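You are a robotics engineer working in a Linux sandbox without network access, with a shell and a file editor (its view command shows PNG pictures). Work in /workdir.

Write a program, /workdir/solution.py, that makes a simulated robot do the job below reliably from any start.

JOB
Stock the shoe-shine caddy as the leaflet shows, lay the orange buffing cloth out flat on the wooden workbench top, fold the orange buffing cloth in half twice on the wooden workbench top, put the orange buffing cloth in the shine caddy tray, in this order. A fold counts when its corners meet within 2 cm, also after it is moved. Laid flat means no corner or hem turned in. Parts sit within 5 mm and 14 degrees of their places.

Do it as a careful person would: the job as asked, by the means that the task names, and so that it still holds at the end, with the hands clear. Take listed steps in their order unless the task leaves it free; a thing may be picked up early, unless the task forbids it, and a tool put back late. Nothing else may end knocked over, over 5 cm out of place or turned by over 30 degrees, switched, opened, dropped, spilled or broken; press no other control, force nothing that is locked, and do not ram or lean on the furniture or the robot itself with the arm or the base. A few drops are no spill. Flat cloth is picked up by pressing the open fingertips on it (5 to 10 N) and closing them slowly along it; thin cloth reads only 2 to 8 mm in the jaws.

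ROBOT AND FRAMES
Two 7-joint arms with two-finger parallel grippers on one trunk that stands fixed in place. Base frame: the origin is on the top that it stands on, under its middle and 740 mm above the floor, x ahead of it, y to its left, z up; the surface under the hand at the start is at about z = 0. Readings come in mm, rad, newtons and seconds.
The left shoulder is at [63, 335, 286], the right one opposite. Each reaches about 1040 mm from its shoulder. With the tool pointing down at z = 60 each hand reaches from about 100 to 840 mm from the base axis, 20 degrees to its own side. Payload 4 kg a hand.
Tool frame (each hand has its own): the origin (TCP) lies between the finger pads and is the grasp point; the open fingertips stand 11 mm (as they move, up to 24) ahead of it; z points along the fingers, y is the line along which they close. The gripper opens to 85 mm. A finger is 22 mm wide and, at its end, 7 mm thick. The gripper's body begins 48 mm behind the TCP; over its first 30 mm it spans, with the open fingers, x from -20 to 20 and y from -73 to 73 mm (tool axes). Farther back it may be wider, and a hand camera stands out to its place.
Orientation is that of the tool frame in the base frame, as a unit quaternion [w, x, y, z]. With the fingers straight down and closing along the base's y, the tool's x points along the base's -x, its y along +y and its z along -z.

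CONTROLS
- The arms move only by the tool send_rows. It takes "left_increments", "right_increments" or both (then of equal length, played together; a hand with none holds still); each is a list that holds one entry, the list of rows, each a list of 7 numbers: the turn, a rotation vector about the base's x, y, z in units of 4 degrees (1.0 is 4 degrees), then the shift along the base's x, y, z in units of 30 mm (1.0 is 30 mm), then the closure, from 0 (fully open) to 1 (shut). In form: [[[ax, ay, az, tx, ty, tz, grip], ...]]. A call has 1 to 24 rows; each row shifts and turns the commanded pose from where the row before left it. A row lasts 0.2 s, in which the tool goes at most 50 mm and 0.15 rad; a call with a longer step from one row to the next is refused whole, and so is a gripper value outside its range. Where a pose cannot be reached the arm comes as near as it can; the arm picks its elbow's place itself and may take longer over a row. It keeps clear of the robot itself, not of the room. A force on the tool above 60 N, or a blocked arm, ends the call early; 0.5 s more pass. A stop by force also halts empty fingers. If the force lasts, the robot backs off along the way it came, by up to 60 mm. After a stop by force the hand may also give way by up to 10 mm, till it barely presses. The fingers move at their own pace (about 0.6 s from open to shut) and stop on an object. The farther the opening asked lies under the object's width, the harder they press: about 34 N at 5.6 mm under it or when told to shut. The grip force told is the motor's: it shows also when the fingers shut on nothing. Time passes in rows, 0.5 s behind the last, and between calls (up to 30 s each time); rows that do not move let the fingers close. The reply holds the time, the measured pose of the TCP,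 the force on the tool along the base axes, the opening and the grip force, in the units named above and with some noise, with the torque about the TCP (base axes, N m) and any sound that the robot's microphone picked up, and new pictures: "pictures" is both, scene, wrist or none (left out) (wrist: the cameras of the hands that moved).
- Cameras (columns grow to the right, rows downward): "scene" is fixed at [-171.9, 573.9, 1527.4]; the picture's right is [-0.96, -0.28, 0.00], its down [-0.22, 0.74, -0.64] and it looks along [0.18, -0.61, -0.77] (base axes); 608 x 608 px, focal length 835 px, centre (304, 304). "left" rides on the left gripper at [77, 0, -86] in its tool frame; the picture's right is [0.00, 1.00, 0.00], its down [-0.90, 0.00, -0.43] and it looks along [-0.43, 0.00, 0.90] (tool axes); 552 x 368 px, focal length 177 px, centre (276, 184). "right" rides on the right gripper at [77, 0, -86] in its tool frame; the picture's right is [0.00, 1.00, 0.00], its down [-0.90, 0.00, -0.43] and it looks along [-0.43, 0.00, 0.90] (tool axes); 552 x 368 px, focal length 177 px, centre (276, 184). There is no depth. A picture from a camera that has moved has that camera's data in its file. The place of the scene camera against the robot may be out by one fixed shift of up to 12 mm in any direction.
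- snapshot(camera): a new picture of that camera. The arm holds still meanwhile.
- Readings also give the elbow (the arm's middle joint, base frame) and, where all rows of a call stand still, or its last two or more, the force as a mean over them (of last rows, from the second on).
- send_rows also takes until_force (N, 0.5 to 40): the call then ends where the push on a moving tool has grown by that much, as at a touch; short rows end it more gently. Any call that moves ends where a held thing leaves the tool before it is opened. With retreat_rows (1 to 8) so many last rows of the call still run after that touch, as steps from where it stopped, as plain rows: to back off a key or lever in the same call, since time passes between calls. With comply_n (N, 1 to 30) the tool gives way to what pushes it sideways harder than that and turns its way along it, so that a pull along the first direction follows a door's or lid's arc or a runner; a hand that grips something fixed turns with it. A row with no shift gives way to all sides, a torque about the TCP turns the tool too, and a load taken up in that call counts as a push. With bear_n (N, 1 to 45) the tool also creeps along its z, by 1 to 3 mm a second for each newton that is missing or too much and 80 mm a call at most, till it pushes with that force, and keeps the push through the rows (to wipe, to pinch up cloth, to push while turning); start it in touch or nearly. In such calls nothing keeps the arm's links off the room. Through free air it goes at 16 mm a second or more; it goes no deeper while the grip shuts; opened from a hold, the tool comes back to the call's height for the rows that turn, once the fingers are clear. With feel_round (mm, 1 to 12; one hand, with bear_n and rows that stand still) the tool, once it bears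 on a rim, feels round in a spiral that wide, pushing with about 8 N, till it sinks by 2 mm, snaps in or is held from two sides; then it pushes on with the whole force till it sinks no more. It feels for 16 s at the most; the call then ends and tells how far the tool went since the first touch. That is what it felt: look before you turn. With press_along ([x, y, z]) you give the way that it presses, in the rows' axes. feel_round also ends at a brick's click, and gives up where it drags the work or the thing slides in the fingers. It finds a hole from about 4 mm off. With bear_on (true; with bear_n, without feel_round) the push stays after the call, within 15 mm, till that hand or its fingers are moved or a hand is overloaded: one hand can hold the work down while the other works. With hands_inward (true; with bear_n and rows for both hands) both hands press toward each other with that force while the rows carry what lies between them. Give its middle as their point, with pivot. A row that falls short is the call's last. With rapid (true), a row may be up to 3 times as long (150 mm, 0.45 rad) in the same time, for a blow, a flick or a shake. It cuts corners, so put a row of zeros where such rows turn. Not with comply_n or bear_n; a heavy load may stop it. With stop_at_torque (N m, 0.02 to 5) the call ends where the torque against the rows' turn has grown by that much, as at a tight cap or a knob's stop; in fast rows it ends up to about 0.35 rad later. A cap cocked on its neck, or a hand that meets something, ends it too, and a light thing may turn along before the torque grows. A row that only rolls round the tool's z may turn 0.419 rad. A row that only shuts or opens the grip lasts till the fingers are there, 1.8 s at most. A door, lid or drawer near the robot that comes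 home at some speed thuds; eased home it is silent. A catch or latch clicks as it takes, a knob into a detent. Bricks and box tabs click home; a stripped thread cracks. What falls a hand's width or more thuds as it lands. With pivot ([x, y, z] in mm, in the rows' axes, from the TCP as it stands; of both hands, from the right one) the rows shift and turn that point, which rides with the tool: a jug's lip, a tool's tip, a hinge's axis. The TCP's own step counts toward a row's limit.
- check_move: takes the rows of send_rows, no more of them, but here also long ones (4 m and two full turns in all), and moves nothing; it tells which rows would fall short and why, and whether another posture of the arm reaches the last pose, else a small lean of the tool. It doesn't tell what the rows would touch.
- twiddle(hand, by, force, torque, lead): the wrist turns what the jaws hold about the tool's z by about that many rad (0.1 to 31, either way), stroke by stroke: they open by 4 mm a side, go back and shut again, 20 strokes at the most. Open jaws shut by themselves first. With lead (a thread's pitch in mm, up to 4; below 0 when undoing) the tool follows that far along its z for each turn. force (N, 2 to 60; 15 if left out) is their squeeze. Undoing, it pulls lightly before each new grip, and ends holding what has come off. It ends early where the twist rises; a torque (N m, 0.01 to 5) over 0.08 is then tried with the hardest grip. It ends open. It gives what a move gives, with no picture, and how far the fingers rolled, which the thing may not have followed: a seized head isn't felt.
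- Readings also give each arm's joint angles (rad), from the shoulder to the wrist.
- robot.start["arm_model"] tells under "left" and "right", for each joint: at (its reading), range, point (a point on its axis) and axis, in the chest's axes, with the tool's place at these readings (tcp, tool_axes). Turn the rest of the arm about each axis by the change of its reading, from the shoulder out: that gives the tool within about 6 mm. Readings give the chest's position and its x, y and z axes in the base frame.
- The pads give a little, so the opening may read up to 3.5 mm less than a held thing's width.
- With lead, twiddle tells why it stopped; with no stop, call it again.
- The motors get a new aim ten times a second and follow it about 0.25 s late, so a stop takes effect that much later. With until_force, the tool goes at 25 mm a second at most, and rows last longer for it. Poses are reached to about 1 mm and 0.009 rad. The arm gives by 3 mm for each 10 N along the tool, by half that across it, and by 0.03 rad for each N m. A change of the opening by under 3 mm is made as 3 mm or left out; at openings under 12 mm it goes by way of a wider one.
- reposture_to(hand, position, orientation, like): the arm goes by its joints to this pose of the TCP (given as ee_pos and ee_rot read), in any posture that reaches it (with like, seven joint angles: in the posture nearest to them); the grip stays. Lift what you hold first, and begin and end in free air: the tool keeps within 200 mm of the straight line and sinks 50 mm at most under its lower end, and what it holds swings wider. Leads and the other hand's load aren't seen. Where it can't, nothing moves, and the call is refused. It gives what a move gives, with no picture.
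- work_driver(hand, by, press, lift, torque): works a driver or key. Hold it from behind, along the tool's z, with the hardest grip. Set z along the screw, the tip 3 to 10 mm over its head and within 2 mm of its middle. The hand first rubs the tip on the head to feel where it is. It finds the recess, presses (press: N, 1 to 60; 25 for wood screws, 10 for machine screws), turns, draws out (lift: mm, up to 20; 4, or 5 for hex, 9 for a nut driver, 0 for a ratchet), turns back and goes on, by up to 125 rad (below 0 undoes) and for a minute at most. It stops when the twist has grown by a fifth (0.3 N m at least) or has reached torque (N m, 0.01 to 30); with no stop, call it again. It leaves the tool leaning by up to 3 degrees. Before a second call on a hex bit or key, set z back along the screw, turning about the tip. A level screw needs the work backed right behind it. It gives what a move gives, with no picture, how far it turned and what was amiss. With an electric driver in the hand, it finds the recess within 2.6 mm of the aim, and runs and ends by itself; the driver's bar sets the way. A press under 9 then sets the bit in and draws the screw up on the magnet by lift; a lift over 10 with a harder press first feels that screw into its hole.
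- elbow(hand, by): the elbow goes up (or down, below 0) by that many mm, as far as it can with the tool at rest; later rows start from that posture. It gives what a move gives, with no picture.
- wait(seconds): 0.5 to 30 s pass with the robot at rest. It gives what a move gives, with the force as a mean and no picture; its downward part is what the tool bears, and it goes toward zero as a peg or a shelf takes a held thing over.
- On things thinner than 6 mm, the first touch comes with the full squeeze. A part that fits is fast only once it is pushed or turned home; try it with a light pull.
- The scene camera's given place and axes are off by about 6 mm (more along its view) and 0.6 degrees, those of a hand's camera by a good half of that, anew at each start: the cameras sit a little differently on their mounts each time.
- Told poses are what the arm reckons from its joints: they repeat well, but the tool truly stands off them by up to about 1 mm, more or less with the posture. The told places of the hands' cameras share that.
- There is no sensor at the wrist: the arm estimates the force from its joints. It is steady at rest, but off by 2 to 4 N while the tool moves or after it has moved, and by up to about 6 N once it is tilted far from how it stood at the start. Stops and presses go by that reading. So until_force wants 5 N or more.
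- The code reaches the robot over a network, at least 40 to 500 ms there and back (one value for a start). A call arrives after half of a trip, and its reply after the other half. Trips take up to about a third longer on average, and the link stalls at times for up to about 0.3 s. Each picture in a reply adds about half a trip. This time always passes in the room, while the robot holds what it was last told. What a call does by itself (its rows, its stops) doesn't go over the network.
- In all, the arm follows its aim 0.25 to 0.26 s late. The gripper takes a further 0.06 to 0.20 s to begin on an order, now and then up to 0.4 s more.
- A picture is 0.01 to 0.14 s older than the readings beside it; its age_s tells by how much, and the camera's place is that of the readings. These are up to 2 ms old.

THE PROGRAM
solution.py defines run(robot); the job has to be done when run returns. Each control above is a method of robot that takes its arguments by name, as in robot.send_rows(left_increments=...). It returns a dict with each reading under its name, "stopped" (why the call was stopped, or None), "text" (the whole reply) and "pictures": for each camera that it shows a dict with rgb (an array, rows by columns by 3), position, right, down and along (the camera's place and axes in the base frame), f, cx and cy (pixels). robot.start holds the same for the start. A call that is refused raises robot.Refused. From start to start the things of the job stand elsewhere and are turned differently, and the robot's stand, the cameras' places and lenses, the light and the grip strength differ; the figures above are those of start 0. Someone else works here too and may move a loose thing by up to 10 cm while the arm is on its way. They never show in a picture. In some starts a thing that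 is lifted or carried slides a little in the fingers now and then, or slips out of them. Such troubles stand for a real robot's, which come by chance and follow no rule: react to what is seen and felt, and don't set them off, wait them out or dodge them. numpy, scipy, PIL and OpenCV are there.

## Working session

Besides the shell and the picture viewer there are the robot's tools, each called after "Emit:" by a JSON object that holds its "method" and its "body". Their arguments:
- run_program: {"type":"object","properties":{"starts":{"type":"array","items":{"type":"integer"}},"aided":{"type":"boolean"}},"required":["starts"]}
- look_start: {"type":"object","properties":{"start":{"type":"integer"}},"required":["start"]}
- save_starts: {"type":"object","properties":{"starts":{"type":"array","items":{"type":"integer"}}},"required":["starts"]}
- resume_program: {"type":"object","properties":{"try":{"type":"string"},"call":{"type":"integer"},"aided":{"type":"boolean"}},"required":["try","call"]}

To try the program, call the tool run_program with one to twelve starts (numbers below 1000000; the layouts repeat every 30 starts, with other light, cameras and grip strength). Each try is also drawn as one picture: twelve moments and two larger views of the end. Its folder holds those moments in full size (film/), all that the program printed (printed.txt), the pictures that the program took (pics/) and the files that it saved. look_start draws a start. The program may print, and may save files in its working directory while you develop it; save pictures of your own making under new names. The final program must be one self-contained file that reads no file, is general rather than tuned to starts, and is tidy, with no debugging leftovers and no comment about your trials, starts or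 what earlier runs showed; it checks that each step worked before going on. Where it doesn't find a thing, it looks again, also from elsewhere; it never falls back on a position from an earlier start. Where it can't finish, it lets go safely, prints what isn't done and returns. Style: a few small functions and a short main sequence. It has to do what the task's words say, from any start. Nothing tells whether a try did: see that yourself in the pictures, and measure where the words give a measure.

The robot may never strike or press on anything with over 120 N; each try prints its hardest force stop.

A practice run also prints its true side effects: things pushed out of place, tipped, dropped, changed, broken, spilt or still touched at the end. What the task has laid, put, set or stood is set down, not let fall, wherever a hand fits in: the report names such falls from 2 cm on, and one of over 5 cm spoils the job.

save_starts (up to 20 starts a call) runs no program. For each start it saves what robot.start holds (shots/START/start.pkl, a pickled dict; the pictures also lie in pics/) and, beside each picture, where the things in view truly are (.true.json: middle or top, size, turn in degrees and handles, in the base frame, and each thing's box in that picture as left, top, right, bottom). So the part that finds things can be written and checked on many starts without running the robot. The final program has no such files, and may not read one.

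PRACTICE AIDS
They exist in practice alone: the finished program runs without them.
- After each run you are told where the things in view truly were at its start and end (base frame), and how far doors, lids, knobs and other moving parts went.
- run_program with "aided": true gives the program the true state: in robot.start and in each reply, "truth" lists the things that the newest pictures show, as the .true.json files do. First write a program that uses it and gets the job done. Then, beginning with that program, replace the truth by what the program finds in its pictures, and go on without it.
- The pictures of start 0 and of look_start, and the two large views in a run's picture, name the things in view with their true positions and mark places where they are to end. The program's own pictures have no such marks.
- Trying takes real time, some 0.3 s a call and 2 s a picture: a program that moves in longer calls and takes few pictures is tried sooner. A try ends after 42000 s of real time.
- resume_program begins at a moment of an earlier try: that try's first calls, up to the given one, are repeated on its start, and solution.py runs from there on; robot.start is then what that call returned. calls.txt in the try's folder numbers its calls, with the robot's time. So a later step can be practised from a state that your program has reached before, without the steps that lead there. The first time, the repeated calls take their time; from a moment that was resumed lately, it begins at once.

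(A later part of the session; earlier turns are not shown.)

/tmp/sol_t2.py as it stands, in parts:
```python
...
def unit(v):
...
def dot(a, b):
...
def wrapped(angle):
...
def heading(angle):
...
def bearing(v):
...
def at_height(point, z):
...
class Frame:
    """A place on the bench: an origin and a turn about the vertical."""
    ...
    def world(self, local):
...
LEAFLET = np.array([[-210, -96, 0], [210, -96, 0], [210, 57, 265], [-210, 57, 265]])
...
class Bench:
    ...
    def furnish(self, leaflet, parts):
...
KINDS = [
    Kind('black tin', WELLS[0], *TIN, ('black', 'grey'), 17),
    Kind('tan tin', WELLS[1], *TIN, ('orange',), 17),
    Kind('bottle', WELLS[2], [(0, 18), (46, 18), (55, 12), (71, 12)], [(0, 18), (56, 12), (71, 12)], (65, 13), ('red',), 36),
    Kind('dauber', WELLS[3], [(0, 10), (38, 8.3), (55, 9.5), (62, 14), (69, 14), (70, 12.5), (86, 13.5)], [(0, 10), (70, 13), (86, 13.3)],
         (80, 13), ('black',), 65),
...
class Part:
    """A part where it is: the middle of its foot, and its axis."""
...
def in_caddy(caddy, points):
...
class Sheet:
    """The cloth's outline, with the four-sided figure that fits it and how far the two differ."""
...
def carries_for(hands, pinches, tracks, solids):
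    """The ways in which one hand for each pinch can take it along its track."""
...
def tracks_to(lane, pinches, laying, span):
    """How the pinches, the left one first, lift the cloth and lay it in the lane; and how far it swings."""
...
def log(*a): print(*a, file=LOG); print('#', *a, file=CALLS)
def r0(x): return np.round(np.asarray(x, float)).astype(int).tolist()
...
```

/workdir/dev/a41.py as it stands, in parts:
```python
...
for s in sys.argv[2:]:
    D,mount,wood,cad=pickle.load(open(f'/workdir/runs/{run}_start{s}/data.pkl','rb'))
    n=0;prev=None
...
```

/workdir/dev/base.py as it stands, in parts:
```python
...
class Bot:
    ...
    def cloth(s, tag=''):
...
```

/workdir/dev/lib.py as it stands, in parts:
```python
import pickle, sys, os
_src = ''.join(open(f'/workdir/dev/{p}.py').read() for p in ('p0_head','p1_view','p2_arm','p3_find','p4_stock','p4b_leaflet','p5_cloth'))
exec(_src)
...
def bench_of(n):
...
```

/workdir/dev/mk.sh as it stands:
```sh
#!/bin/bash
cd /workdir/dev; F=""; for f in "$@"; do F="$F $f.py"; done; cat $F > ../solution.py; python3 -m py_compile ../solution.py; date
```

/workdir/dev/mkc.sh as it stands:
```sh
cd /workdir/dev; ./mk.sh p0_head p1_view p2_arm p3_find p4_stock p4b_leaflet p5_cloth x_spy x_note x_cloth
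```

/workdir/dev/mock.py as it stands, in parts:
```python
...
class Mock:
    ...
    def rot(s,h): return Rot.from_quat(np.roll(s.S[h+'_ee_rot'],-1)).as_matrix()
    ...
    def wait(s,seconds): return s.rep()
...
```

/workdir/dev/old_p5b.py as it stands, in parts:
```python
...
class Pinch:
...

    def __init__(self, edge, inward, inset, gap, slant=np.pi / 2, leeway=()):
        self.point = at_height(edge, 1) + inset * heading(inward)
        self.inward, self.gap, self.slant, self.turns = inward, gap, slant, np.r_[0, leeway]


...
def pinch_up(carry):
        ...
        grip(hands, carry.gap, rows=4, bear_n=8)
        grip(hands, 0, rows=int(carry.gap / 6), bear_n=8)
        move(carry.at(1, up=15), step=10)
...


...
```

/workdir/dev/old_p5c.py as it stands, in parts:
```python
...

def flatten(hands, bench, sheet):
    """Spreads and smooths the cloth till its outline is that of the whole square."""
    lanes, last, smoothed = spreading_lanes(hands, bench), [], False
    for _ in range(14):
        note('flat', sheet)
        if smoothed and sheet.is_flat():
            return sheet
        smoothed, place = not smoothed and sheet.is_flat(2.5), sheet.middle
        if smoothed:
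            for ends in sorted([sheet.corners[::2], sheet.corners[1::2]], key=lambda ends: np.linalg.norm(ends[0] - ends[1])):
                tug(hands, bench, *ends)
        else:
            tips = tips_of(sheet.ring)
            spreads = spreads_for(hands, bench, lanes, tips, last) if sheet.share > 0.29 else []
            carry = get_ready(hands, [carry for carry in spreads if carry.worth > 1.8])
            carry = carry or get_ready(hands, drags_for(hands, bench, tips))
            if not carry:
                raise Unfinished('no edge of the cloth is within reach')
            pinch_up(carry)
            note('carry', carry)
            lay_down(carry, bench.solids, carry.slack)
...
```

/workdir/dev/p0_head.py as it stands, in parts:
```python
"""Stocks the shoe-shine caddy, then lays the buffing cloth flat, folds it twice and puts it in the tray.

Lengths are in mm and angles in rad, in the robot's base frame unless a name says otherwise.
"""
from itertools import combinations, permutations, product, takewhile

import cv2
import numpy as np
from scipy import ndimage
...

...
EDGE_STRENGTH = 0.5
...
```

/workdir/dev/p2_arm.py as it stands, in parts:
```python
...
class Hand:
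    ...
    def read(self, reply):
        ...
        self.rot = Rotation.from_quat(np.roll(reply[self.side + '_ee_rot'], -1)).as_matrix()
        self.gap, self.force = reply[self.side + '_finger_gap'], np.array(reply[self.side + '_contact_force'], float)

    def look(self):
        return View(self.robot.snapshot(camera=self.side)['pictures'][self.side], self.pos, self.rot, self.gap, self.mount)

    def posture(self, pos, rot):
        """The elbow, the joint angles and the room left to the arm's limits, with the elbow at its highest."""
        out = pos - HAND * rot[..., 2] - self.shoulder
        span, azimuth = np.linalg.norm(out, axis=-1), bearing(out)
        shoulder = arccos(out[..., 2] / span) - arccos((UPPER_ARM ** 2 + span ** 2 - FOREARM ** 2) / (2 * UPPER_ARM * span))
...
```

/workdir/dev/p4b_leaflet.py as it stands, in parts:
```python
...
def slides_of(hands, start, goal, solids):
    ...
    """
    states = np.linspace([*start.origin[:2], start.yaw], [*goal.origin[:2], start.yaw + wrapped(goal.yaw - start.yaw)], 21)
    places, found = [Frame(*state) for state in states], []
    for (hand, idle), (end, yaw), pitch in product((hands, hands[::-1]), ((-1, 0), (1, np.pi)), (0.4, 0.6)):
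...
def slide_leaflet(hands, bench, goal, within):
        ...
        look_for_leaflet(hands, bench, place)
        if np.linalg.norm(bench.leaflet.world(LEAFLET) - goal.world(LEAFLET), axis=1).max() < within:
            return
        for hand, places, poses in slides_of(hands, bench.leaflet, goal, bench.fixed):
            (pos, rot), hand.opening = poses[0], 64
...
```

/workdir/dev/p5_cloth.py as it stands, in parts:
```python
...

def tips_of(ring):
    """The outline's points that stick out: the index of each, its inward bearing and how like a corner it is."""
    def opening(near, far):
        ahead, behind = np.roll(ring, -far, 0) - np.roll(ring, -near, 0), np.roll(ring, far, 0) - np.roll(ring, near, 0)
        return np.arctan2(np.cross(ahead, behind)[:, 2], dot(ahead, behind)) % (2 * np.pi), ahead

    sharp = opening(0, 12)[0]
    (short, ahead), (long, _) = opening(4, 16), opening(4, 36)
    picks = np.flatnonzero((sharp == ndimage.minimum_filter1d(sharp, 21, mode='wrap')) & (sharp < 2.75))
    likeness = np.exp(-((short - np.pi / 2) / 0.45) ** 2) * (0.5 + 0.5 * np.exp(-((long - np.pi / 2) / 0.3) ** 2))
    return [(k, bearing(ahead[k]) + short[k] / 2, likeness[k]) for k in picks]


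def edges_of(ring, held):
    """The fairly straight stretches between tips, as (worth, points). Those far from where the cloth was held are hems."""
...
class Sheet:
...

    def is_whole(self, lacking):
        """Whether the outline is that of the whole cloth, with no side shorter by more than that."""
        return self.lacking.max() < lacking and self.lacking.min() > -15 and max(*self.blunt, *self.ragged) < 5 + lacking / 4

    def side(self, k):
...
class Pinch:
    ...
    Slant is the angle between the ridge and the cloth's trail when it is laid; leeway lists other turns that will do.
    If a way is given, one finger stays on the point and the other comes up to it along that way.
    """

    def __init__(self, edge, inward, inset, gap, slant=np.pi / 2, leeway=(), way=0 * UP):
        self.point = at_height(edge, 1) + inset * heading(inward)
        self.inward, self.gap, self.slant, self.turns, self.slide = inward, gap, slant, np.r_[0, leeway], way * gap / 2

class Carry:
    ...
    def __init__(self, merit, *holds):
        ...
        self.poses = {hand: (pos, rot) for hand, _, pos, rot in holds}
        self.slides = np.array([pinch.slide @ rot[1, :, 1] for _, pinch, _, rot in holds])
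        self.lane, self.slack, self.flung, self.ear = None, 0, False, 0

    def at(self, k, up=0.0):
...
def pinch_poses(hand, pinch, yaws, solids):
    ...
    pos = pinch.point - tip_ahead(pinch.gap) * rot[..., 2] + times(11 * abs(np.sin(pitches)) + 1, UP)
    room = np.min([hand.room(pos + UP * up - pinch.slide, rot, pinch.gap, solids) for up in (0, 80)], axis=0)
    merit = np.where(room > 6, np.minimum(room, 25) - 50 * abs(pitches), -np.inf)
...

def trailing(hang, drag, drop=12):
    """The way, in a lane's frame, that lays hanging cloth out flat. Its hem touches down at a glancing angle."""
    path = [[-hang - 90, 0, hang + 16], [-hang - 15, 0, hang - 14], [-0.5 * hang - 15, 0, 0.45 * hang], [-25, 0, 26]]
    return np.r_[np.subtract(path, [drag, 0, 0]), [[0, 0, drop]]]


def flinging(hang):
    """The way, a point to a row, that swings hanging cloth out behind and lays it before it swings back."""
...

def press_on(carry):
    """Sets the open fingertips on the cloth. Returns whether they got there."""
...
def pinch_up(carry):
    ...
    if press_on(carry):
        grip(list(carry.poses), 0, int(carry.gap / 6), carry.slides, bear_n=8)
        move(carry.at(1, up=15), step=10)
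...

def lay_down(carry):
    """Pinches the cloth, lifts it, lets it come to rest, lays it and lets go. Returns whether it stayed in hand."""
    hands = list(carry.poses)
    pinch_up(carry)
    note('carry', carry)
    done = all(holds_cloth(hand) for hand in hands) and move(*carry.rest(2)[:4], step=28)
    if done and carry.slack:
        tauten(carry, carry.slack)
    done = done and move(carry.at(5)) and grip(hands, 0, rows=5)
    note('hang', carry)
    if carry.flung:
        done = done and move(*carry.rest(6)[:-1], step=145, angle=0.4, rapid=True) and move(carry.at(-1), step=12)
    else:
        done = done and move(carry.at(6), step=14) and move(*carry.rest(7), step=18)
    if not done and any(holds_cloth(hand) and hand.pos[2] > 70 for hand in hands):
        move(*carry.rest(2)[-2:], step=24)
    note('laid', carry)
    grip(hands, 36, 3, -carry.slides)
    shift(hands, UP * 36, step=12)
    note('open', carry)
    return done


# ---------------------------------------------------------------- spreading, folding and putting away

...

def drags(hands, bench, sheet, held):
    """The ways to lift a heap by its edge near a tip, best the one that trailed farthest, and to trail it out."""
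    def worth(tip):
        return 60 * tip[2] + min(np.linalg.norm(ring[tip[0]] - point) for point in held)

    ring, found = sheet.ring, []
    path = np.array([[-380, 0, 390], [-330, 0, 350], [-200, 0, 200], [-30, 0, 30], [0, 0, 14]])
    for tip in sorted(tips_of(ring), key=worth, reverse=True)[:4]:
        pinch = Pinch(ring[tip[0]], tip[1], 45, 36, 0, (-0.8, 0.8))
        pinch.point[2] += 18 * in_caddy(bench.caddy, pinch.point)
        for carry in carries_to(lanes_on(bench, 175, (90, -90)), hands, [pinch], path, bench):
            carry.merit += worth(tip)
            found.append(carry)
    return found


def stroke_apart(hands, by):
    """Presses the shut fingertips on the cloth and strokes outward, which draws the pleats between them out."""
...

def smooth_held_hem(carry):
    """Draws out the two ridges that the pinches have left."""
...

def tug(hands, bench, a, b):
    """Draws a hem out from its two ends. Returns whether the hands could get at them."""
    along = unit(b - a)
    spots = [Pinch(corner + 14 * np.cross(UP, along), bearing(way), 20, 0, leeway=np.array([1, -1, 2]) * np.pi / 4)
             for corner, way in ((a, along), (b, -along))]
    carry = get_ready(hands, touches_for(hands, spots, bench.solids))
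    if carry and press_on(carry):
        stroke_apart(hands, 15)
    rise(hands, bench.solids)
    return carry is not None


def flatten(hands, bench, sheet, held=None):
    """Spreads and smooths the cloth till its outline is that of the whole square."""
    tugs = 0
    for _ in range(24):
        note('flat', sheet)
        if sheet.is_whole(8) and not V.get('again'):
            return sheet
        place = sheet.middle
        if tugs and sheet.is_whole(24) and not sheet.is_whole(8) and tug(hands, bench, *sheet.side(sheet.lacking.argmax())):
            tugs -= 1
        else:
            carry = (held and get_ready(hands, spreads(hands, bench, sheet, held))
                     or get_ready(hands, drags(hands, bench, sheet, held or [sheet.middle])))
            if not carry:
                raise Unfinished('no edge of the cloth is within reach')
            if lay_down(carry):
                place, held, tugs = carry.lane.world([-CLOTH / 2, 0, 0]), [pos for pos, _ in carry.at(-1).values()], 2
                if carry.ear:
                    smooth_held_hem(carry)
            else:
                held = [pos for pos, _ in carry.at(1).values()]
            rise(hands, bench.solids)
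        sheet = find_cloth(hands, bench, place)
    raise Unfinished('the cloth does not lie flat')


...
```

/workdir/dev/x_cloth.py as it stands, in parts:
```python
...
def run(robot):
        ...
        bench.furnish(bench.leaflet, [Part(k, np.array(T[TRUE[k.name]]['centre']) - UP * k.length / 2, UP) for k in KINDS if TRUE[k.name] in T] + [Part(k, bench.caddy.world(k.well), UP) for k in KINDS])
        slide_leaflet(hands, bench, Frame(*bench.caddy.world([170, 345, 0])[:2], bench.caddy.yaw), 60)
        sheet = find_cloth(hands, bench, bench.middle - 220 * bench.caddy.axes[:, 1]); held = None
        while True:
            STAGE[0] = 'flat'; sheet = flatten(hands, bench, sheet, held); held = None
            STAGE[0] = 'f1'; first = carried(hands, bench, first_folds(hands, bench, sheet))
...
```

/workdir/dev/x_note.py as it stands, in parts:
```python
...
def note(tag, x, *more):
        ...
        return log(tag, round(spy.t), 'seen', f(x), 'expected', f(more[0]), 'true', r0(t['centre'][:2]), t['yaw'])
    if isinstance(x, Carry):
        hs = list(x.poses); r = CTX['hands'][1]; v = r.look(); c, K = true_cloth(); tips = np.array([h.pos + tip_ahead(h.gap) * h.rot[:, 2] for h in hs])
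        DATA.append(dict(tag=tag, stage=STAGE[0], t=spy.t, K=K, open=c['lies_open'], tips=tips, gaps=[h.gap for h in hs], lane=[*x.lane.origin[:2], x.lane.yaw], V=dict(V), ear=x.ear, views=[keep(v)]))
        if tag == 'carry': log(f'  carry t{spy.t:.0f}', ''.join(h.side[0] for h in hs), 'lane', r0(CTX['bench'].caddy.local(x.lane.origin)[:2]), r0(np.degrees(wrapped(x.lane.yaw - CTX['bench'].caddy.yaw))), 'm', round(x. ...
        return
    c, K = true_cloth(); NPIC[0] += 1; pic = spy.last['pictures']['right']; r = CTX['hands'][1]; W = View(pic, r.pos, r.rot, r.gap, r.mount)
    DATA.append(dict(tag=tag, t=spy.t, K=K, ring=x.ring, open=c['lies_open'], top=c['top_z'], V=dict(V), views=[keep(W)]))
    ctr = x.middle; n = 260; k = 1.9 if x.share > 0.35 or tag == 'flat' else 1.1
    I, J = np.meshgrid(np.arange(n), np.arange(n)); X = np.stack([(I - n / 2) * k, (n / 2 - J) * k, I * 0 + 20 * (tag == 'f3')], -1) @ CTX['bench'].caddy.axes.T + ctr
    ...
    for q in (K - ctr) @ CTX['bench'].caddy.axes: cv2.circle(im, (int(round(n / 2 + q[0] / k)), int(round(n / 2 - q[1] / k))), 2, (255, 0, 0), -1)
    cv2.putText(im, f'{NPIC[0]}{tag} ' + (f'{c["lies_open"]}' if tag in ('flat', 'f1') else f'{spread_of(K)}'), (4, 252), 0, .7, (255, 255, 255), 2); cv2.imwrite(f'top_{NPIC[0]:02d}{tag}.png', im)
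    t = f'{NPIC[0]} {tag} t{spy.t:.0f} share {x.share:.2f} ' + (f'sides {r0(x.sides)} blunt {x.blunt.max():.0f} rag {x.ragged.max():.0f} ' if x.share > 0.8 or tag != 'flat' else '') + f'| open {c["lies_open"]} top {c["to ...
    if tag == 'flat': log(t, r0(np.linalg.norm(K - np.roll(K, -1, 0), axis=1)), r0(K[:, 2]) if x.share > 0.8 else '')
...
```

View /workdir/view/a.jpg

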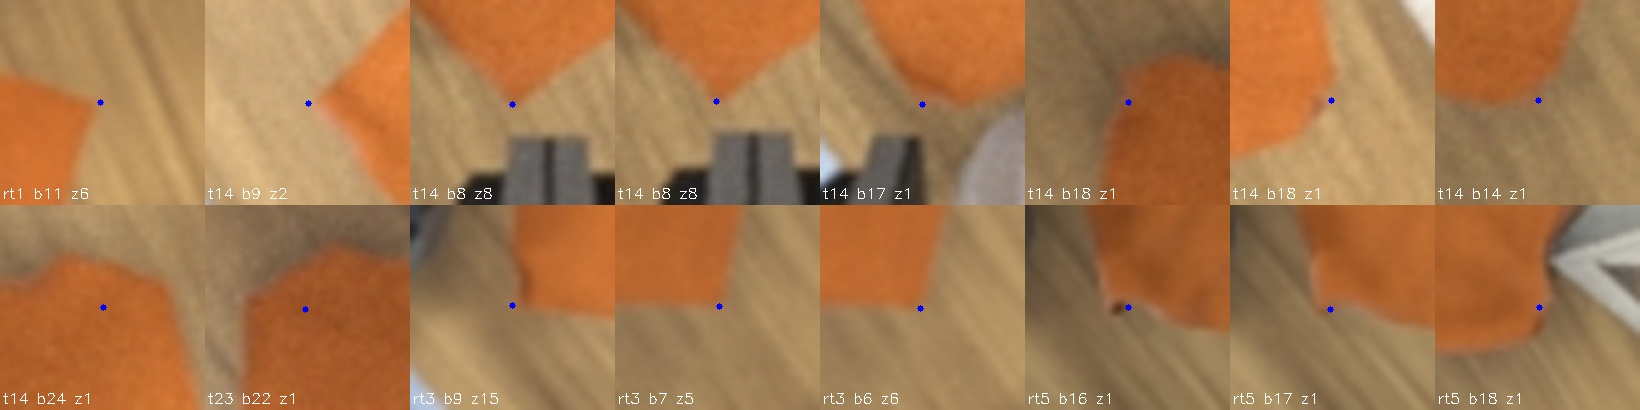

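```bash
cd /workdir && cp dev/p5_cloth.py dev/old_p5e.py && python3 - <<'E'
import re
s=open('dev/p5_cloth.py').read()
def sub(name,new,kind='def'):
    global s
    m=re.search(r'^%s %s[(:].*?(?=^\n\n|\Z)'%(kind,name),s,re.S|re.M);assert m,name
    s=s[:m.start()]+new.lstrip('\n')+s[m.end()+(0 if new else 2):]
def rep(a,b):
    global s
    assert s.count(a)==1,(a,s.count(a));s=s.replace(a,b)
s=re.sub(r'^V = dict.*$',"V = dict(depth=24, land=0, flipslant=2.36, bias=4, drag1=40, drag2=50, gap2=70, tray='corner', two=False)",s,flags=re.M)
sub('tips_of','''
def tips_of(ring):
    """The outline's points that stick out: the index of each, its inward bearing and its odds of being a corner."""
    def opening(near, far):
        ahead, behind = np.roll(ring, -far, 0) - np.roll(ring, -near, 0), np.roll(ring, far, 0) - np.roll(ring, near, 0)
        return np.arctan2(np.cross(ahead, behind)[:, 2], dot(ahead, behind)) % (2 * np.pi), ahead

    sharp, (wide, ahead) = opening(0, 12)[0], opening(4, 16)
    odds = 2.5 - 1.6 * np.maximum(sharp, 1.6) + 0.3 * np.exp(-((wide - np.pi / 2) / 0.4) ** 2)
    picks = np.flatnonzero((sharp == ndimage.minimum_filter1d(sharp, 21, mode='wrap')) & (sharp < max(2.6, sharp.min() + 0.1)))
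    return [(k, bearing(ahead[k]) + wide[k] / 2, odds[k]) for k in picks]
''')
sub('edges_of','''
def hem_odds(ring, first, last):
    """The log odds that two tips are the corners of one hem: best if they are sharp and a long straight edge joins them."""
    edge = min((np.roll(ring, -i, 0)[:(j - i) % len(ring) + 1] for i, j in permutations((first[0], last[0]))), key=len)
    length, bent = np.linalg.norm(edge[-1] - edge[0]), np.ptp(edge @ np.cross(UP, unit(edge[-1] - edge[0])))
    return first[2] + last[2] + min(length, 290) / 80 - max(length - LONG, 0) / 20 - 0.9 * np.log(bent + 3) - 9 * (length < 160)
''')
rep('''    def is_whole(self, lacking):
        """Whether the outline is that of the whole cloth, with no side shorter by more than that."""
        return self.lacking.max() < lacking and self.lacking.min() > -15 and max(*self.blunt, *self.ragged) < 5 + lacking / 4
''','''    def is_whole(self, lacking, blunt):
        """Whether the outline is that of the whole cloth, with no side shorter and no corner blunter than that."""
        return self.lacking.max() < lacking and self.lacking.min() > -25 and max(*self.blunt, *self.ragged) < blunt
''')
rep('''    If a way is given, one finger stays on the point and the other comes up to it along that way.
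''','')
rep(", leeway=(), way=0 * UP):",", leeway=()):")
rep("self.turns, self.slide = inward, gap, slant, np.r_[0, leeway], way * gap / 2","self.turns = inward, gap, slant, np.r_[0, leeway]")
rep('''        self.slides = np.array([pinch.slide @ rot[1, :, 1] for _, pinch, _, rot in holds])
        self.lane, self.slack, self.flung, self.ear = None, 0, False, 0
''','''        self.lane, self.slack, self.pressed = None, 0, False
''')
rep("pos + UP * up - pinch.slide","pos + UP * up")
sub('trailing','''
def trailing(hang, drag, drop=12):
    """The way, in a lane's frame, that lays hanging cloth out flat. Its hem touches down at a glancing angle."""
    path = [[-hang - 90, 0, hang + 14], [-0.95 * hang - 15, 0, 0.92 * hang - 6], [-0.5 * hang - 15, 0, 0.45 * hang], [-25, 0, 28]]
    return np.r_[np.subtract(path, [drag, 0, 0]), [[0, 0, drop]]]
''')
sub('flinging','')
sub('press_on','''
def press_on(carry, force=8):
    """Sets the fingertips on the cloth. Returns whether they got there."""
    for hand in carry.poses:
        hand.opening = carry.gap
    return move(carry.at(1, up=80), carry.at(1, up=25), carry.at(1, up=10), carry.at(1, up=4)) and grip(list(carry.poses), carry.gap, rows=4, bear_n=force)
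''')
rep("int(carry.gap / 6), carry.slides, bear_n=8)","int(carry.gap / 6), bear_n=8)")
sub('lay_down','''
def lay_down(carry):
    """Pinches the cloth, lifts it, lets it come to rest, lays it and lets go. Returns whether it stayed in hand."""
    hands = list(carry.poses)
    pinch_up(carry)
    note('carry', carry)
    done = all(holds_cloth(hand) for hand in hands) and move(*carry.rest(2)[:4], step=28)
    for hand in hands * done:
        hand.raise_elbow()
    if done and carry.slack:
        tauten(carry, carry.slack)
    done = done and move(*[carry.at(5)] * 6)
    note('hang', carry)
    done = done and move(*carry.rest(6), step=16)
    if not done and any(holds_cloth(hand) and hand.pos[2] > 70 for hand in hands):
        move(*carry.rest(2)[-2:], step=24)
    note('laid', carry)
    if done and carry.pressed:
        move(carry.at(-1, up=-6)) and grip(hands, 0, rows=4, bear_n=6) and grip(hands, 52, rows=8, bear_n=6)
    grip(hands, max(hands[0].opening, 40), 3)
    shift(hands, UP * 36, step=12)
    note('open', carry)
    return done
''')
sub('spreads','''
def spreads(hands, bench, sheet, held, flip):
    """The ways to hang the cloth up by two likely corners, other than those last held, and lay it out, perhaps flipped."""
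    def worth(pair):
        again = sum(np.linalg.norm((ring[tip[0]] - point)[:2]) < 60 for tip in pair for point in held)
        return 60 * (hem_odds(ring, *pair) - 0.3 * again ** 2)

    ring, found = sheet.ring, []
    for pair in sorted(combinations(tips_of(ring), 2), key=worth, reverse=True)[:4]:
        if worth(pair) < -130 or found and worth(pair) + 150 < max(carry.merit for carry in found):
            break
        depth = V['depth'] if sheet.share > 0.75 else 26
        pinches = [Pinch(ring[k], inward, depth, 44, V['flipslant'] if flip else np.pi / 4, (-0.5, 0.5)) for k, inward, _ in pair]
        span = np.linalg.norm(pinches[0].point - pinches[1].point)
        laying = trailing(280, 0, 22 if flip else 14)
        land = 0 if flip or sheet.share < 0.6 else V['land']
        if land == 1:
            laying = np.r_[laying[:-1], [[10, 0, 30], [0, 0, 10]]]
        for carry in carries_to(lanes_on(bench, 130, (90, -90)), hands, pinches, laying, bench, max(span - 238, 0)):
            carry.merit, carry.slack, carry.pressed = carry.merit + worth(pair), 300 - min(span, 238), land == 2
            carry.info = dict(flip=flip, land=land, depth=depth, odds=round(worth(pair) / 60, 1), slant=pinches[0].slant)
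            if land == 1:
                carry.widen(-12, -1)
            found.append(carry)
    return found
''')
sub('drags','''
def drags(hands, bench, sheet, held):
    """The ways to lift a heap by a likely corner, best the one that trailed farthest, and to trail it out."""
    def worth(tip):
        return 100 * tip[2] + min((np.linalg.norm(ring[tip[0]] - point) for point in held), default=0) / 2

    ring, found = sheet.ring, []
    path = np.array([[-380, 0, 390], [-330, 0, 350], [-200, 0, 200], [-30, 0, 30], [0, 0, 14]])
    for tip in sorted(tips_of(ring), key=worth, reverse=True)[:4]:
        pinch = Pinch(ring[tip[0]], tip[1], 28, 44, 0, (-0.8, 0.8))
        pinch.point[2] += 18 * in_caddy(bench.caddy, pinch.point)
        for carry in carries_to(lanes_on(bench, 160, (90, -90)), hands, [pinch], path, bench):
            carry.merit += worth(tip)
            found.append(carry)
    return found
''')
sub('stroke_apart','')
sub('smooth_held_hem','''
def wipe(hands, bench, sheet, k):
    """Pins the cloth near a corner with one fingertip and wipes the corner out flat with the other."""
    corner, flap = sheet.corners[k], np.clip(sheet.blunt[k], 24, 34)
    edge = sheet.ring[np.linalg.norm(sheet.ring - corner, axis=1).argmin()]
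    inward = unit(sheet.middle - corner)
    inward = unit(edge - corner) if (edge - corner) @ inward > 10 else inward
    gap = min(2 * flap + 24, 82)
    carry = get_ready(hands, touches_for(hands, [Pinch(edge + (flap + 24 - gap / 2) * inward, bearing(inward) + np.pi / 2, 0, gap)], bench.solids))
    if carry:
        (hand, (pos, rot)), = carry.at(1).items()
        gaps = np.linspace(0, gap, 15)
        way = [(pos + inward * (gap - now) / 2 + (tip_ahead(gap) - tip_ahead(now)) * rot[:, 2], rot) for now in gaps]
        carry.gap, carry.poses[hand][0][1] = 0, way[0][0]
        note('wipe', corner, inward, hand, 0)
        if press_on(carry, 6):
            note('wipe', corner, inward, hand, 1)
            send({hand: [(pos + hand.pos - way[0][0], rot) for pos, rot in way[1:]]}, {hand: gaps[1:]}, bear_n=6)
        shift([hand], UP * 30, step=10)
        note('wipe', corner, inward, hand, 2)
    rise(hands, bench.solids)
''')
sub('tug','''
def tug(hands, bench, a, b):
    """Presses the shut fingertips on the two ends of a hem and strokes outward, which draws its pleats out."""
    along = unit(b - a)
    spots = [Pinch(corner + 18 * np.cross(UP, along), bearing(way), 24, 0, leeway=np.array([1, -1, 2]) * np.pi / 4)
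             for corner, way in ((a, along), (b, -along))]
    carry = get_ready(hands, touches_for(hands, spots, bench.solids))
    if carry and press_on(carry, 6):
        move({hand: (hand.pos - 16 * heading(spot.inward), hand.rot) for hand, spot in zip(carry.poses, spots)}, step=3, bear_n=5)
        shift(hands, UP * 30, step=8)
    rise(hands, bench.solids)


def smooth(hands, bench, sheet, held):
    """Wipes out the corners and tugs the hems of a cloth that lies nearly flat."""
    for first in (True, False):
        rough = [k for k in range(4) if sheet.blunt[k] > 10 or first and max(sheet.lacking[[k - 1, k]]) > 15 and any(
            np.linalg.norm(sheet.corners[k] - point) < 70 for point in held)]
        if rough and sheet.is_whole(70, 45) and (first or sheet.share > before + 0.01):
            before = sheet.share
            for k in rough:
                wipe(hands, bench, sheet, k)
            sheet = find_cloth(hands, bench, sheet.middle)
            note('flat', sheet, 'w')
        else:
            break
    for _ in range(3):
        if sheet.is_whole(8, 12) or not sheet.is_whole(35, 14):
            break
        k, before = sheet.lacking.argmax(), sheet.lacking.sum()
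        tug(hands, bench, *sheet.side(k))
        sheet = find_cloth(hands, bench, sheet.middle)
        note('flat', sheet, 't')
        if sheet.lacking.sum() > before - 4:
            break
    return sheet
''')
sub('flatten','''
def flatten(hands, bench, sheet):
    """Spreads and smooths the cloth till its outline is that of the whole square."""
    held, flip = [], False
    for _ in range(30):
        if sheet.is_whole(10, 12):
            return sheet
        flip = not flip and sheet.is_whole(50, 35)
        carry = (sheet.share > 0.28 and get_ready(hands, spreads(hands, bench, sheet, held, flip))
                 or get_ready(hands, drags(hands, bench, sheet, held)))
        if not carry:
            raise Unfinished('no edge of the cloth is within reach')
        done = lay_down(carry)
        held = [pos for pos, _ in carry.at(-1 if done else 1).values()]
        rise(hands, bench.solids)
        sheet = find_cloth(hands, bench, carry.lane.world([-CLOTH / 2, 0, 0]) if done else sheet.middle)
        note('flat', sheet, ('d', 'F' if flip else 's')[len(held) - 1] if done else 'x')
        sheet = smooth(hands, bench, sheet, held)
    raise Unfinished('the cloth does not lie flat')
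''')
open('dev/p5_cloth.py','w').write(s)

s=open('dev/p2_arm.py').read()
rep("""np.array(reply[self.side + '_contact_force'], float)
""","""np.array(reply[self.side + '_contact_force'], float)
        self.joints = reply[self.side + '_joint angles']

    def raise_elbow(self):
        \"\"\"Brings an elbow that has strayed to the side back to the top.\"\"\"
        if abs(self.joints[2]) > 0.22:
            with suppress(self.robot.Refused):
                self.read(self.robot.elbow(hand=self.side, by=60))
""")
sub('grip','''
def grip(hands, opening, rows=1, **options):
    """Brings the fingers to an opening."""
    return send({hand: [(hand.pos, hand.rot)] * rows for hand in hands},
                {hand: np.linspace(hand.opening, opening, rows + 1)[1:] for hand in hands}, **options)
''')
open('dev/p2_arm.py','w').write(s)
s=open('dev/p0_head.py').read();rep("from itertools","from contextlib import suppress\nfrom itertools");open('dev/p0_head.py','w').write(s)

s=open('dev/p4b_leaflet.py').read()
rep('''        if np.linalg.norm(bench.leaflet.world(LEAFLET) - goal.world(LEAFLET), axis=1).max() < within:
            return
''','''        if np.linalg.norm(bench.leaflet.origin - goal.origin) < within and abs(wrapped(bench.leaflet.yaw - goal.yaw)) < 0.3:
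            return
''')
rep('''    states = np.linspace([*start.origin[:2], start.yaw], [*goal.origin[:2], start.yaw + wrapped(goal.yaw - start.yaw)], 21)
''','''    angle = wrapped(goal.yaw - start.yaw)
    angle *= abs(angle) > 0.25 or np.linalg.norm(goal.origin - start.origin) > 100  # a short slide hardly turns it
    states = np.linspace([*start.origin[:2], start.yaw], [*goal.origin[:2], start.yaw + angle], 21)
''')
open('dev/p4b_leaflet.py','w').write(s)

s=open('dev/x_note.py').read()
rep("    if isinstance(x, Carry):\n        hs = list(x.poses); r = CTX['hands'][1]; v = r.look(); c, K = true_cloth();","""    if tag == 'wipe':
        inward, h, n = more; v = h.look() if n else None; c, K = true_cloth(); j = np.linalg.norm(K - x, axis=1).argmin(); q = K[j] - at_height(x, 0)
        DATA.append(dict(tag='wipe%d' % n, t=spy.t, K=K, corner=x, inward=inward, views=[keep(v)] if n else [])); CTX.setdefault('w', []).append(r0([q @ inward, q @ np.cross(UP, inward), q[2]]))
        if n == 2: log('  wipe', h.side[0], j, *CTX.pop('w'), 'gap', h.gap)
        return
    if isinstance(x, Carry):
        hs = list(x.poses); r = CTX['hands'][1]; see = tag != 'open' and (STAGE[0] != 'flat' or tag != 'carry' and CTX.get('share', 0) > 0.7); v = r.look() if see else None; c, K = true_cloth();""")
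rep("V=dict(V), ear=x.ear, views=[keep(v)]))","V=dict(V), info=getattr(x, 'info', None), views=[keep(v)] if see else []))")
rep("'ear', round(x.ear), 'gaps'","*getattr(x, 'info', {}).values(), 'gaps'")
rep("top=c['top_z'], V=dict(V),","top=c['top_z'], how=more[0] if tag == 'flat' else tag, V=dict(V),")
rep("    ctr = x.middle;","    CTX['share'] = x.share; ctr = x.middle;")
rep("f'{NPIC[0]}{tag} ' + (","f'{NPIC[0]}{more[0] if tag == \"flat\" else tag} ' + (")
rep("t = f'{NPIC[0]} {tag} t","t = f'{NPIC[0]} {more[0] if tag == \"flat\" else tag} t")
rep("blunt {x.blunt.max():.0f}","blunt {r0(x.blunt)}")
open('dev/x_note.py','w').write(s)

s=open('dev/x_cloth.py').read()
s=re.sub(r"V.update\(.*\)","V.update(depth=c(18, 25), land=c(0, 1, 2), flipslant=c(2.36, 1.57), bias=c(0, 4), gap2=c(56, 72), two=c(False, True), tray=c('corner', 'corner', 'crease'))",s)
rep("bench.caddy.yaw), 60)","bench.caddy.yaw), 50)")
rep("bench.caddy.axes[:, 1]); held = None","bench.caddy.axes[:, 1]); note('flat', sheet, 'h')")
rep("flatten(hands, bench, sheet, held); held = None","flatten(hands, bench, sheet)")
open('dev/x_cloth.py','w').write(s)
E
grep -n "grip(" dev/p4*.py | cut -c1-140; grep -n "LEAFLET" dev/p*.py | cut -c1-80; grep -n "def \|elbow" dev/mock.py; grep -l elbow runs/*/calls.txt | head -3
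```

```text
dev/p4_stock.py:139:        grip([hand], 0)
dev/p4_stock.py:161:        grip([hand], 0, rows=2, bear_n=7, feel_round=4, press_along=[0, 0, -1])
dev/p4_stock.py:194:        grip([hand], max(hand.opening, kind.width + 5), rows=3)
dev/p4b_leaflet.py:52:        if move({hand: (pos + 4 * UP, rot)}, step=12) and grip([hand], 64, rows=5, bear_n=13, press_along=[0, 0, -1]):
dev/p4b_leaflet.py:55:        grip([hand], 70)
dev/p3_find.py:18:LEAFLET = np.array([[-210, -96, 0], [210, -96, 0], [210, 57, 2
dev/p3_find.py:115:        points = times(xs, [1, 0, 0]) + up * (LEAFLET[3] - LE
dev/p3_find.py:120:    edges = np.concatenate([line(LEAFLET[k - 1], LEAFLET[k], 
dev/p3_find.py:165:    return Solid(leaflet.world(LEAFLET.mean(0)), [210, 3, 153
dev/p3_find.py:301:        if ((bench.leaflet.world(LEAFLET) - view.eye) @ view.
dev/p3_find.py:302:            cv2.fillConvexPoly(image, view.project(bench.leaf
7:    def __init__(s,n):
12:    def rot(s,h): return Rot.from_quat(np.roll(s.S[h+'_ee_rot'],-1)).as_matrix()
13:    def rep(s): s.n+=1;s.S['time_s']=s.n;s.S['text']='';s.S['stopped']=None;return dict(s.S)
14:    def send_rows(s,**k):
24:    def reposture_to(s,hand,position,orientation,like):
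27:    def wait(s,seconds): return s.rep()
28:    def check_move(s,**k): return {'text':'','stopped':None}
29:    def snapshot(s,camera):
```

```bash
cd /workdir && cat > dev/ed.py <<'E'
import re
class F:
    def __init__(s,p): s.p='/workdir/dev/'+p+'.py';s.s=open(s.p).read()
    def sub(s,name,new,kind='def'):
        m=re.search(r'^%s %s[(:].*?(?=^\n\n|\Z)'%(kind,name),s.s,re.S|re.M);assert m,name
        s.s=s.s[:m.start()]+new.lstrip('\n')+s.s[m.end()+(0 if new else 2):]
    def rep(s,a,b,n=1):
        assert s.s.count(a)==n,(a,s.s.count(a));s.s=s.s.replace(a,b)
    def __enter__(s): return s
    def __exit__(s,t,*a):
        if t is None: open(s.p,'w').write(s.s)
E
python3 - <<'E'
import sys;sys.path.insert(0,'dev')
from ed import F
with F('p5_cloth') as f:
    f.sub('carries_to','''
def carries_to(lanes, hands, pinches, laying, bench, narrower=0):
    """The ways to lay the cloth in these lanes. Of two pinches, the first ends on the left."""
    found, span = [], np.linalg.norm(pinches[0].point - pinches[-1].point) - narrower
    for merit, lane in lanes:
        tracks, swung = tracks_to(lane, pinches, laying, span)
        for carry in carries_for(hands, pinches, tracks, bench.solids) if abs(swung) < 2.2 else []:
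            carry.merit, carry.lane = carry.merit + merit - 8 * abs(tracks[0][1][-1]), lane
            found.append(carry)
    return found
''')
    f.rep('''        span = np.linalg.norm(pinches[0].point - pinches[1].point)
        laying =''','''        across = pinches[0].point - pinches[1].point
        if (np.cross(across, heading(pair[0][1]) + heading(pair[1][1]))[2] > 0) == flip:
            pinches.reverse()
        span = np.linalg.norm(across)
        laying =''')
    f.rep('''        found = carries_to(lanes_on(bench, 75, (0, 180, 90, -90)), hands, [Pinch(crease, bearing(hems - crease), 15, gap), Pinch(hems, bearing(crease - hems), 22, gap)], laying, bench)''',
    '''        found = [c for o in (1, -1) for c in carries_to(lanes_on(bench, 75, (0, 180, 90, -90)), hands, [Pinch(crease, bearing(hems - crease), 15, gap), Pinch(hems, bearing(crease - hems), 22, gap)][::o], laying, bench)]''')
E
cat > dev/t_pick.py <<'E'
import sys,time; sys.path.insert(0,'/workdir/dev')
from lib import *
run=sys.argv[1]
for s in map(int,sys.argv[2:]):
    hands,bench=bench_of(s);bench.furnish(Frame(*bench.caddy.world([165,335,0])[:2],bench.caddy.yaw),[Part(k, bench.caddy.world(k.well), UP) for k in KINDS])
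    D=pickle.load(open(f'/workdir/runs/{run}_start{s}/data.pkl','rb'))[0];out=[];t=time.time()
    for d in [d for d in D if d['tag']=='flat']:
        S=Sheet(d['ring']);best=max(hem_odds(S.ring,*p) for p in combinations(tips_of(S.ring),2))
        C=spreads(hands,bench,S,[],bool(S.is_whole(50,35))) if S.share>0.28 else []
        c=max(C,key=lambda c:c.merit) if C else None
        out.append(f"{d['open']}:{best:.1f}"+(f"/{c.info['odds']}{'F'*c.info['flip']}"+str([int(np.linalg.norm((d['K']-p)[:,:2],axis=1).argmin()) if np.linalg.norm((d['K']-p)[:,:2],axis=1).min()<45 else -1 for p,_ in c.at(1).values()]).replace(' ','') if c else '/d%d'%len(drags(hands,bench,S,[]))))
    print(s,round(time.time()-t),*out)
E
python3 dev/t_pick.py 041 1 14 12 22
```

```text
1 13 0.23:-1.3/d118 0.34:-0.4/-0.6[-1,-1] 0.33:-0.4/-0.4[0,-1] 0.34:-0.6/-0.6[0,-1] 0.52:-0.1/-0.1[1,3] 0.46:-0.3/-0.8[-1,3] 0.49:-0.6/-0.6[-1,3] 0.53:0.2/0.2[3,2] 0.75:0.9/0.9[0,3] 0.73:-0.2/-0.4[0,3] 0.63:0.2/0.2[-1,0] 0.63:0.2/0.2[3,2] 0.62:0.5/0.5[3,2] 0.62:0.4/-0.6[0,3] 0.68:0.3/0.3[2,-1] 0.66:0.3/0.0[-1,0] 0.85:0.3/0.3[3,2] 0.81:-0.2/-0.4[3,2] 0.5:-0.4/-0.6[2,3] 0.36:0.1/-0.4[-1,2] 0.45:-0.9/-0.9[0,-1] 0.52:-1.0/-1.0[0,3] 0.52:-0.8/-0.8[0,3] 0.6:-0.9/-1.1[-1,1]
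14 8 0.23:-1.2/d98 0.33:0.4/0.4[0,2] 0.33:0.6/0.6[0,2] 0.54:-0.0/-0.3[0,-1] 0.74:1.1/1.1[1,0] 0.88:0.9/0.9[1,0] 0.75:0.3/-0.8[1,0] 0.75:1.4/1.4[0,3] 0.72:0.6/0.6[0,3] 0.58:0.6/0.1[-1,-1] 0.56:0.3/-0.1[-1,-1] 0.71:0.6/0.6[0,3] 0.71:0.6/0.6[-1,3] 0.79:0.3/-0.0[2,-1] 0.54:0.0/0.0[-1,-1] 0.73:0.8/0.8[1,0] 0.83:0.7/0.7[2,1] 0.7:0.7/0.7[-1,3] 0.65:0.4/0.4[2,1] 0.6:-0.1/-0.1[1,0] 0.65:1.2/1.2[2,1] 0.71:1.4/1.4[2,1] 0.64:1.3/1.3[2,1]
12 10 0.21:-0.9/d148 0.31:-0.1/d152 0.31:0.3/0.3[2,3] 0.89:1.6/0.8F[2,1] 0.84:1.1/1.1F[2,1] 0.91:1.4/1.4F[2,1] 0.93:1.7/1.4F[2,1] 0.86:0.1/0.1[3,0] 0.72:1.5/1.5[1,2] 0.64:-0.7/-1.4[-1,0] 0.63:0.0/0.0[0,1] 0.7:0.9/0.6[0,1] 0.72:0.5/0.5[2,3] 0.79:1.5/1.5[2,3] 0.74:0.7/0.7[2,3] 0.77:-0.1/-0.1[3,0] 0.54:0.1/0.1[0,1] 0.61:0.0/0.0[2,-1] 0.61:0.3/0.3[-1,-1] 0.6:-1.7/-2.1[-1,0] 0.67:0.1/0.1[-1,0]
22 8 0.24:-0.8/d148 0.4:-0.9/-0.9[-1,2] 0.66:0.3/0.3[2,1] 0.6:0.3/0.3[0,-1] 0.65:-0.1/-0.1[2,1] 0.64:0.7/0.4[1,2] 0.34:0.3/0.3[3,1] 0.43:-0.8/-0.8[3,1] 0.35:-0.5/-0.5[0,3] 0.64:0.9/0.9[2,1] 0.63:1.2/1.2[2,1] 0.8:0.9/0.9[0,3] 0.82:1.3/1.3[2,1] 0.86:2.0/2.0F[1,2] 0.73:1.3/1.3[0,3] 0.71:-0.1/-0.1[2,1] 0.66:0.8/0.8[-1,3] 0.59:0.9/0.9[3,2] 0.48:-1.4/-1.6[-1,1] 0.6:0.9/0.9[3,2] 0.56:0.3/0.2[2,1] 0.62:0.3/0.3[1,0] 0.62:-0.7/-0.7[3,2] 0.31:0.6/d151
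```

```bash
cd /workdir && python3 - <<'E'
import sys;sys.path.insert(0,'dev')
from ed import F
with F('p5_cloth') as f:
    f.rep("max(length - LONG, 0) / 20","max(length - LONG - 3, 0) / 10");f.rep("return 60 * (hem_odds","return 100 * (hem_odds");f.rep("worth(pair) < -130","worth(pair) < -170");f.rep("worth(pair) / 60","worth(pair) / 100")
with F('mock') as f: f.rep("    def wait(","    def elbow(s,hand,by): return s.rep()\n    def wait(")
with F('t_mock') as f: f.rep("_box(-298,17,140) if n==4 else","_box(-278,17,140) if n==4 else _box(-298,17,140) if n==5 else");f.rep("n>9","n>11")
E
bash dev/mkc.sh; for n in 1 2; do timeout 500 python3 dev/t_mock.py $n 2>&1 | tail -26; done
```

```text
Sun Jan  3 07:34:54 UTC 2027
3 s t41 share 0.84 sides [277, 280, 277, 280] blunt [0, 0, 0, 0] rag 0 | open 0.23 top 70 [0, 0, 0, 0] [3, 3, 
  wipe r 0 [195, 197, 3] [195, 197, 3] [195, 197, 3] gap 72.0
  wipe r 0 [394, 0, 3] [394, 0, 3] [394, 0, 3] gap 72.0
4 w t54 share 0.89 sides [295, 280, 295, 280] blunt [0, 0, 0, 0] rag 0 | open 0.23 top 70 [0, 0, 0, 0] [3, 3, 
5 t t54 share 0.95 sides [315, 280, 315, 280] blunt [0, 0, 0, 0] rag 0 | open 0.23 top 70 [0, 0, 0, 0] [3, 3, 
6 t t61 share 1.00 sides [315, 294, 315, 294] blunt [0, 0, 0, 0] rag 0 | open 0.23 top 70 [0, 0, 0, 0] [3, 3, 
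  carry t67 lr lane [-328, 366] 90 m 142 gaps [3.0, 3.0]
7 f1 t74 share 0.49 sides [150, 300, 150, 300] blunt [0, 0, 0, 0] rag 0 | open 0.23 top 70 [[-135, -150, 3], [
  carry t80 rl lane [-252, 291] 0 m 13 gaps [3.0, 3.0]
8 f2 t87 share 0.23 sides [144, 145, 144, 145] blunt [0, 0, 0, 0] rag 0 | open 0.23 top 70 [[-125, -72, 3], [-
  carry t96 r lane [62, 36] 0 m 45 gaps [3.0]
9 f3 t103 share 0.23 sides [144, 145, 144, 145] blunt [0, 0, 0, 0] rag 0 | open 0.23 top 70 [[-63, -36, 3], [-
  carry t108 r lane [-327, 451] 90 m 45 gaps [3.0]
10 d t117 share 1.00 sides [315, 294, 315, 294] blunt [0, 0, 0, 0] rag 0 | open 0.23 top 70 [0, 0, 0, 0] [3, 3
  carry t123 lr lane [-328, 366] 90 m 142 gaps [3.0, 3.0]
11 f1 t130 share 0.49 sides [150, 300, 150, 300] blunt [0, 0, 0, 0] rag 0 | open 0.23 top 70 [[-135, -150, 3],
  carry t136 r lane [-228, 291] 0 m 50 gaps [3.0]
l last):
  File "/tmp/sol_t1.py", line 1598, in run
    sheet = find_cloth(hands, bench, second.world([-60, 0, 0]) if second else bench.middle, 310)
  File "/tmp/sol_t1.py", line 1618, in find_cloth
    if n>11: raise Unfinished('end')
             ^^^^^^^^^^^^^^^^^^^^^^^
<run_path>.Unfinished: end


3 s t41 share 0.84 sides [280, 277, 280, 277] blunt [0, 0, 0, 0] rag 0 | open 0.25 top 61 [0, 0, 0, 0] [3, 3, 
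  wipe r 0 [195, 197, 3] [195, 197, 3] [195, 197, 3] gap 72.0
  wipe l 0 [394, 0, 3] [394, 0, 3] [394, 0, 3] gap 72.0
4 w t55 share 0.89 sides [280, 295, 280, 295] blunt [0, 0, 0, 0] rag 0 | open 0.25 top 61 [0, 0, 0, 0] [3, 3, 
5 t t62 share 0.95 sides [280, 315, 280, 315] blunt [0, 0, 0, 0] rag 0 | open 0.25 top 61 [0, 0, 0, 0] [3, 3, 
6 t t69 share 1.00 sides [294, 315, 294, 315] blunt [0, 0, 0, 0] rag 0 | open 0.25 top 61 [0, 0, 0, 0] [3, 3, 
  carry t75 rl lane [-330, 213] -90 m 142 gaps [3.0, 3.0]
7 f1 t82 share 0.49 sides [300, 150, 300, 150] blunt [0, 0, 0, 0] rag 0 | open 0.25 top 61 [[-135, -150, 3], [
  carry t88 lr lane [-255, 288] 0 m 33 gaps [3.0, 3.0]
8 f2 t95 share 0.23 sides [145, 144, 145, 144] blunt [0, 0, 0, 0] rag 0 | open 0.25 top 61 [[-125, -72, 3], [-
  carry t105 r lane [-60, -24] -135 m 45 gaps [3.0]
9 f3 t113 share 0.23 sides [145, 144, 145, 144] blunt [0, 0, 0, 0] rag 0 | open 0.25 top 61 [[-23, 115, 3], [-
  carry t118 r lane [-330, 448] 90 m 52 gaps [3.0]
10 d t127 share 1.00 sides [294, 315, 294, 315] blunt [0, 0, 0, 0] rag 0 | open 0.25 top 61 [0, 0, 0, 0] [3, 3
  carry t133 rl lane [-330, 213] -90 m 142 gaps [3.0, 3.0]
11 f1 t140 share 0.49 sides [300, 150, 300, 150] blunt [0, 0, 0, 0] rag 0 | open 0.25 top 61 [[-135, -150, 3],
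  carry t146 r lane [-430, 288] -180 m 50 gaps [3.0]
l last):
  File "/tmp/sol_t2.py", line 1598, in run
    sheet = find_cloth(hands, bench, second.world([-60, 0, 0]) if second else bench.middle, 310)
  File "/tmp/sol_t2.py", line 1618, in find_cloth
    if n>11: raise Unfinished('end')
             ^^^^^^^^^^^^^^^^^^^^^^^
<run_path>.Unfinished: end
```

```bash
cd /workdir && head -6 /tmp/mock1/log.txt | cut -c1-120; python3 - <<'E'
import sys; sys.path.insert(0,'/workdir/dev')
from lib import *
for s in (1,2):
    hands,bench=bench_of(s);bench.furnish(Frame(*bench.caddy.world([165,335,0])[:2],bench.caddy.yaw),[])
    for v0 in (80,120,170,200):
        C=bench.caddy.world([[-480,v0,3],[-180,v0,3],[-180,v0+300,3],[-480,v0+300,3]]);o=[]
        for k in range(4):
            a,b=C[k],C[(k+1)%4];along=unit(b-a)
            spots = [Pinch(corner + 18 * np.cross(UP, along), bearing(way), 24, 0, leeway=np.array([1, -1, 2]) * np.pi / 4) for corner, way in ((a, along), (b, -along))]
            inw=unit(C.mean(0)-a)
            P=[Pinch(c,bearing(C.mean(0)-c),24,44,np.pi/4,(-.5,.5)) for c in (b,a)]
            o.append([r0(max([c.merit for c in cs],default=-99)) for cs in (touches_for(hands,spots,bench.solids),touches_for(hands,[Pinch(a+14*inw,bearing(inw)+np.pi/2,0,72)],bench.solids),carries_to(lanes_on(bench,130,(90,-90)),hands,P,trailing(280,0),bench,25))])
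        print(s,v0,o)
E
```

```text
1 h t12 share 0.26 | open 0.23 top 70 [0, 0, 0, 0] 
  carry t17 r lane [-327, 451] 90 m 63 gaps [3.0]
2 d t25 share 0.45 | open 0.23 top 70 [0, 0, 0, 0] 
  carry t31 lr lane [-327, 421] 90 m 386 False 0 26 2.7 0.7853981633974483 gaps [3.0, 3.0]
3 s t41 share 0.84 sides [277, 280, 277, 280] blunt [0, 0, 0, 0] rag 0 | open 0.23 top 70 [0, 0, 0, 0] [3, 3, 3, 3]
  wipe r 0 [195, 197, 3] [195, 197, 3] [195, 197, 3] gap 72.0
1 80 [[94, 50, 107], [-99, 29, -99], [142, 50, 142], [138, 50, 120]]
1 120 [[106, 50, 121], [-99, 30, -99], [141, 50, 141], [141, 50, 116]]
1 170 [[142, 50, 132], [-99, 50, -99], [141, 50, 141], [122, 50, 111]]
1 200 [[142, 50, 131], [-99, 50, -99], [130, 50, 136], [124, 49, 113]]
2 80 [[138, 50, 137], [141, 50, 125], [142, 50, 138], [117, 50, 92]]
2 120 [[142, 50, 141], [141, 50, 125], [142, 50, 138], [115, 50, 109]]
2 170 [[142, 50, 141], [141, 50, 125], [142, 50, 138], [122, 50, 117]]
2 200 [[142, 50, 141], [141, 50, 111], [142, 49, 112], [122, 50, 115]]
```

```bash
cd /workdir && python3 - <<'E'
import sys;sys.path.insert(0,'dev')
from ed import F
with F('p5_cloth') as f:
    f.rep('''    spots = [Pinch(corner + 18 * np.cross(UP, along), bearing(way), 24, 0, leeway=np.array([1, -1, 2]) * np.pi / 4)
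             for corner, way in ((a, along), (b, -along))]
    carry = get_ready(hands, touches_for(hands, spots, bench.solids))
''','''    for inset in (18, 55, 95):
        spots = [Pinch(corner + inset * np.cross(UP, along), bearing(way), 24, 0, leeway=np.array([1, -1, 2]) * np.pi / 4)
                 for corner, way in ((a, along), (b, -along))]
        carry = get_ready(hands, touches_for(hands, spots, bench.solids))
        if carry:
            break
''')
E
bash dev/mkc.sh; timeout 500 python3 dev/t_mock.py 1 2>&1 | grep "^[3-7] "
```

```text
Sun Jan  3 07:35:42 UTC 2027
3 s t41 share 0.84 sides [277, 280, 277, 280] blunt [0, 0, 0, 0] rag 0 | open 0.23 top 70 [0, 0, 0, 0] [3, 3, 
4 w t54 share 0.89 sides [295, 280, 295, 280] blunt [0, 0, 0, 0] rag 0 | open 0.23 top 70 [0, 0, 0, 0] [3, 3, 
5 t t61 share 0.95 sides [315, 280, 315, 280] blunt [0, 0, 0, 0] rag 0 | open 0.23 top 70 [0, 0, 0, 0] [3, 3, 
6 t t68 share 1.00 sides [315, 294, 315, 294] blunt [0, 0, 0, 0] rag 0 | open 0.23 top 70 [0, 0, 0, 0] [3, 3, 
7 f1 t81 share 0.49 sides [150, 300, 150, 300] blunt [0, 0, 0, 0] rag 0 | open 0.23 top 70 [[-135, -150, 3], [
```

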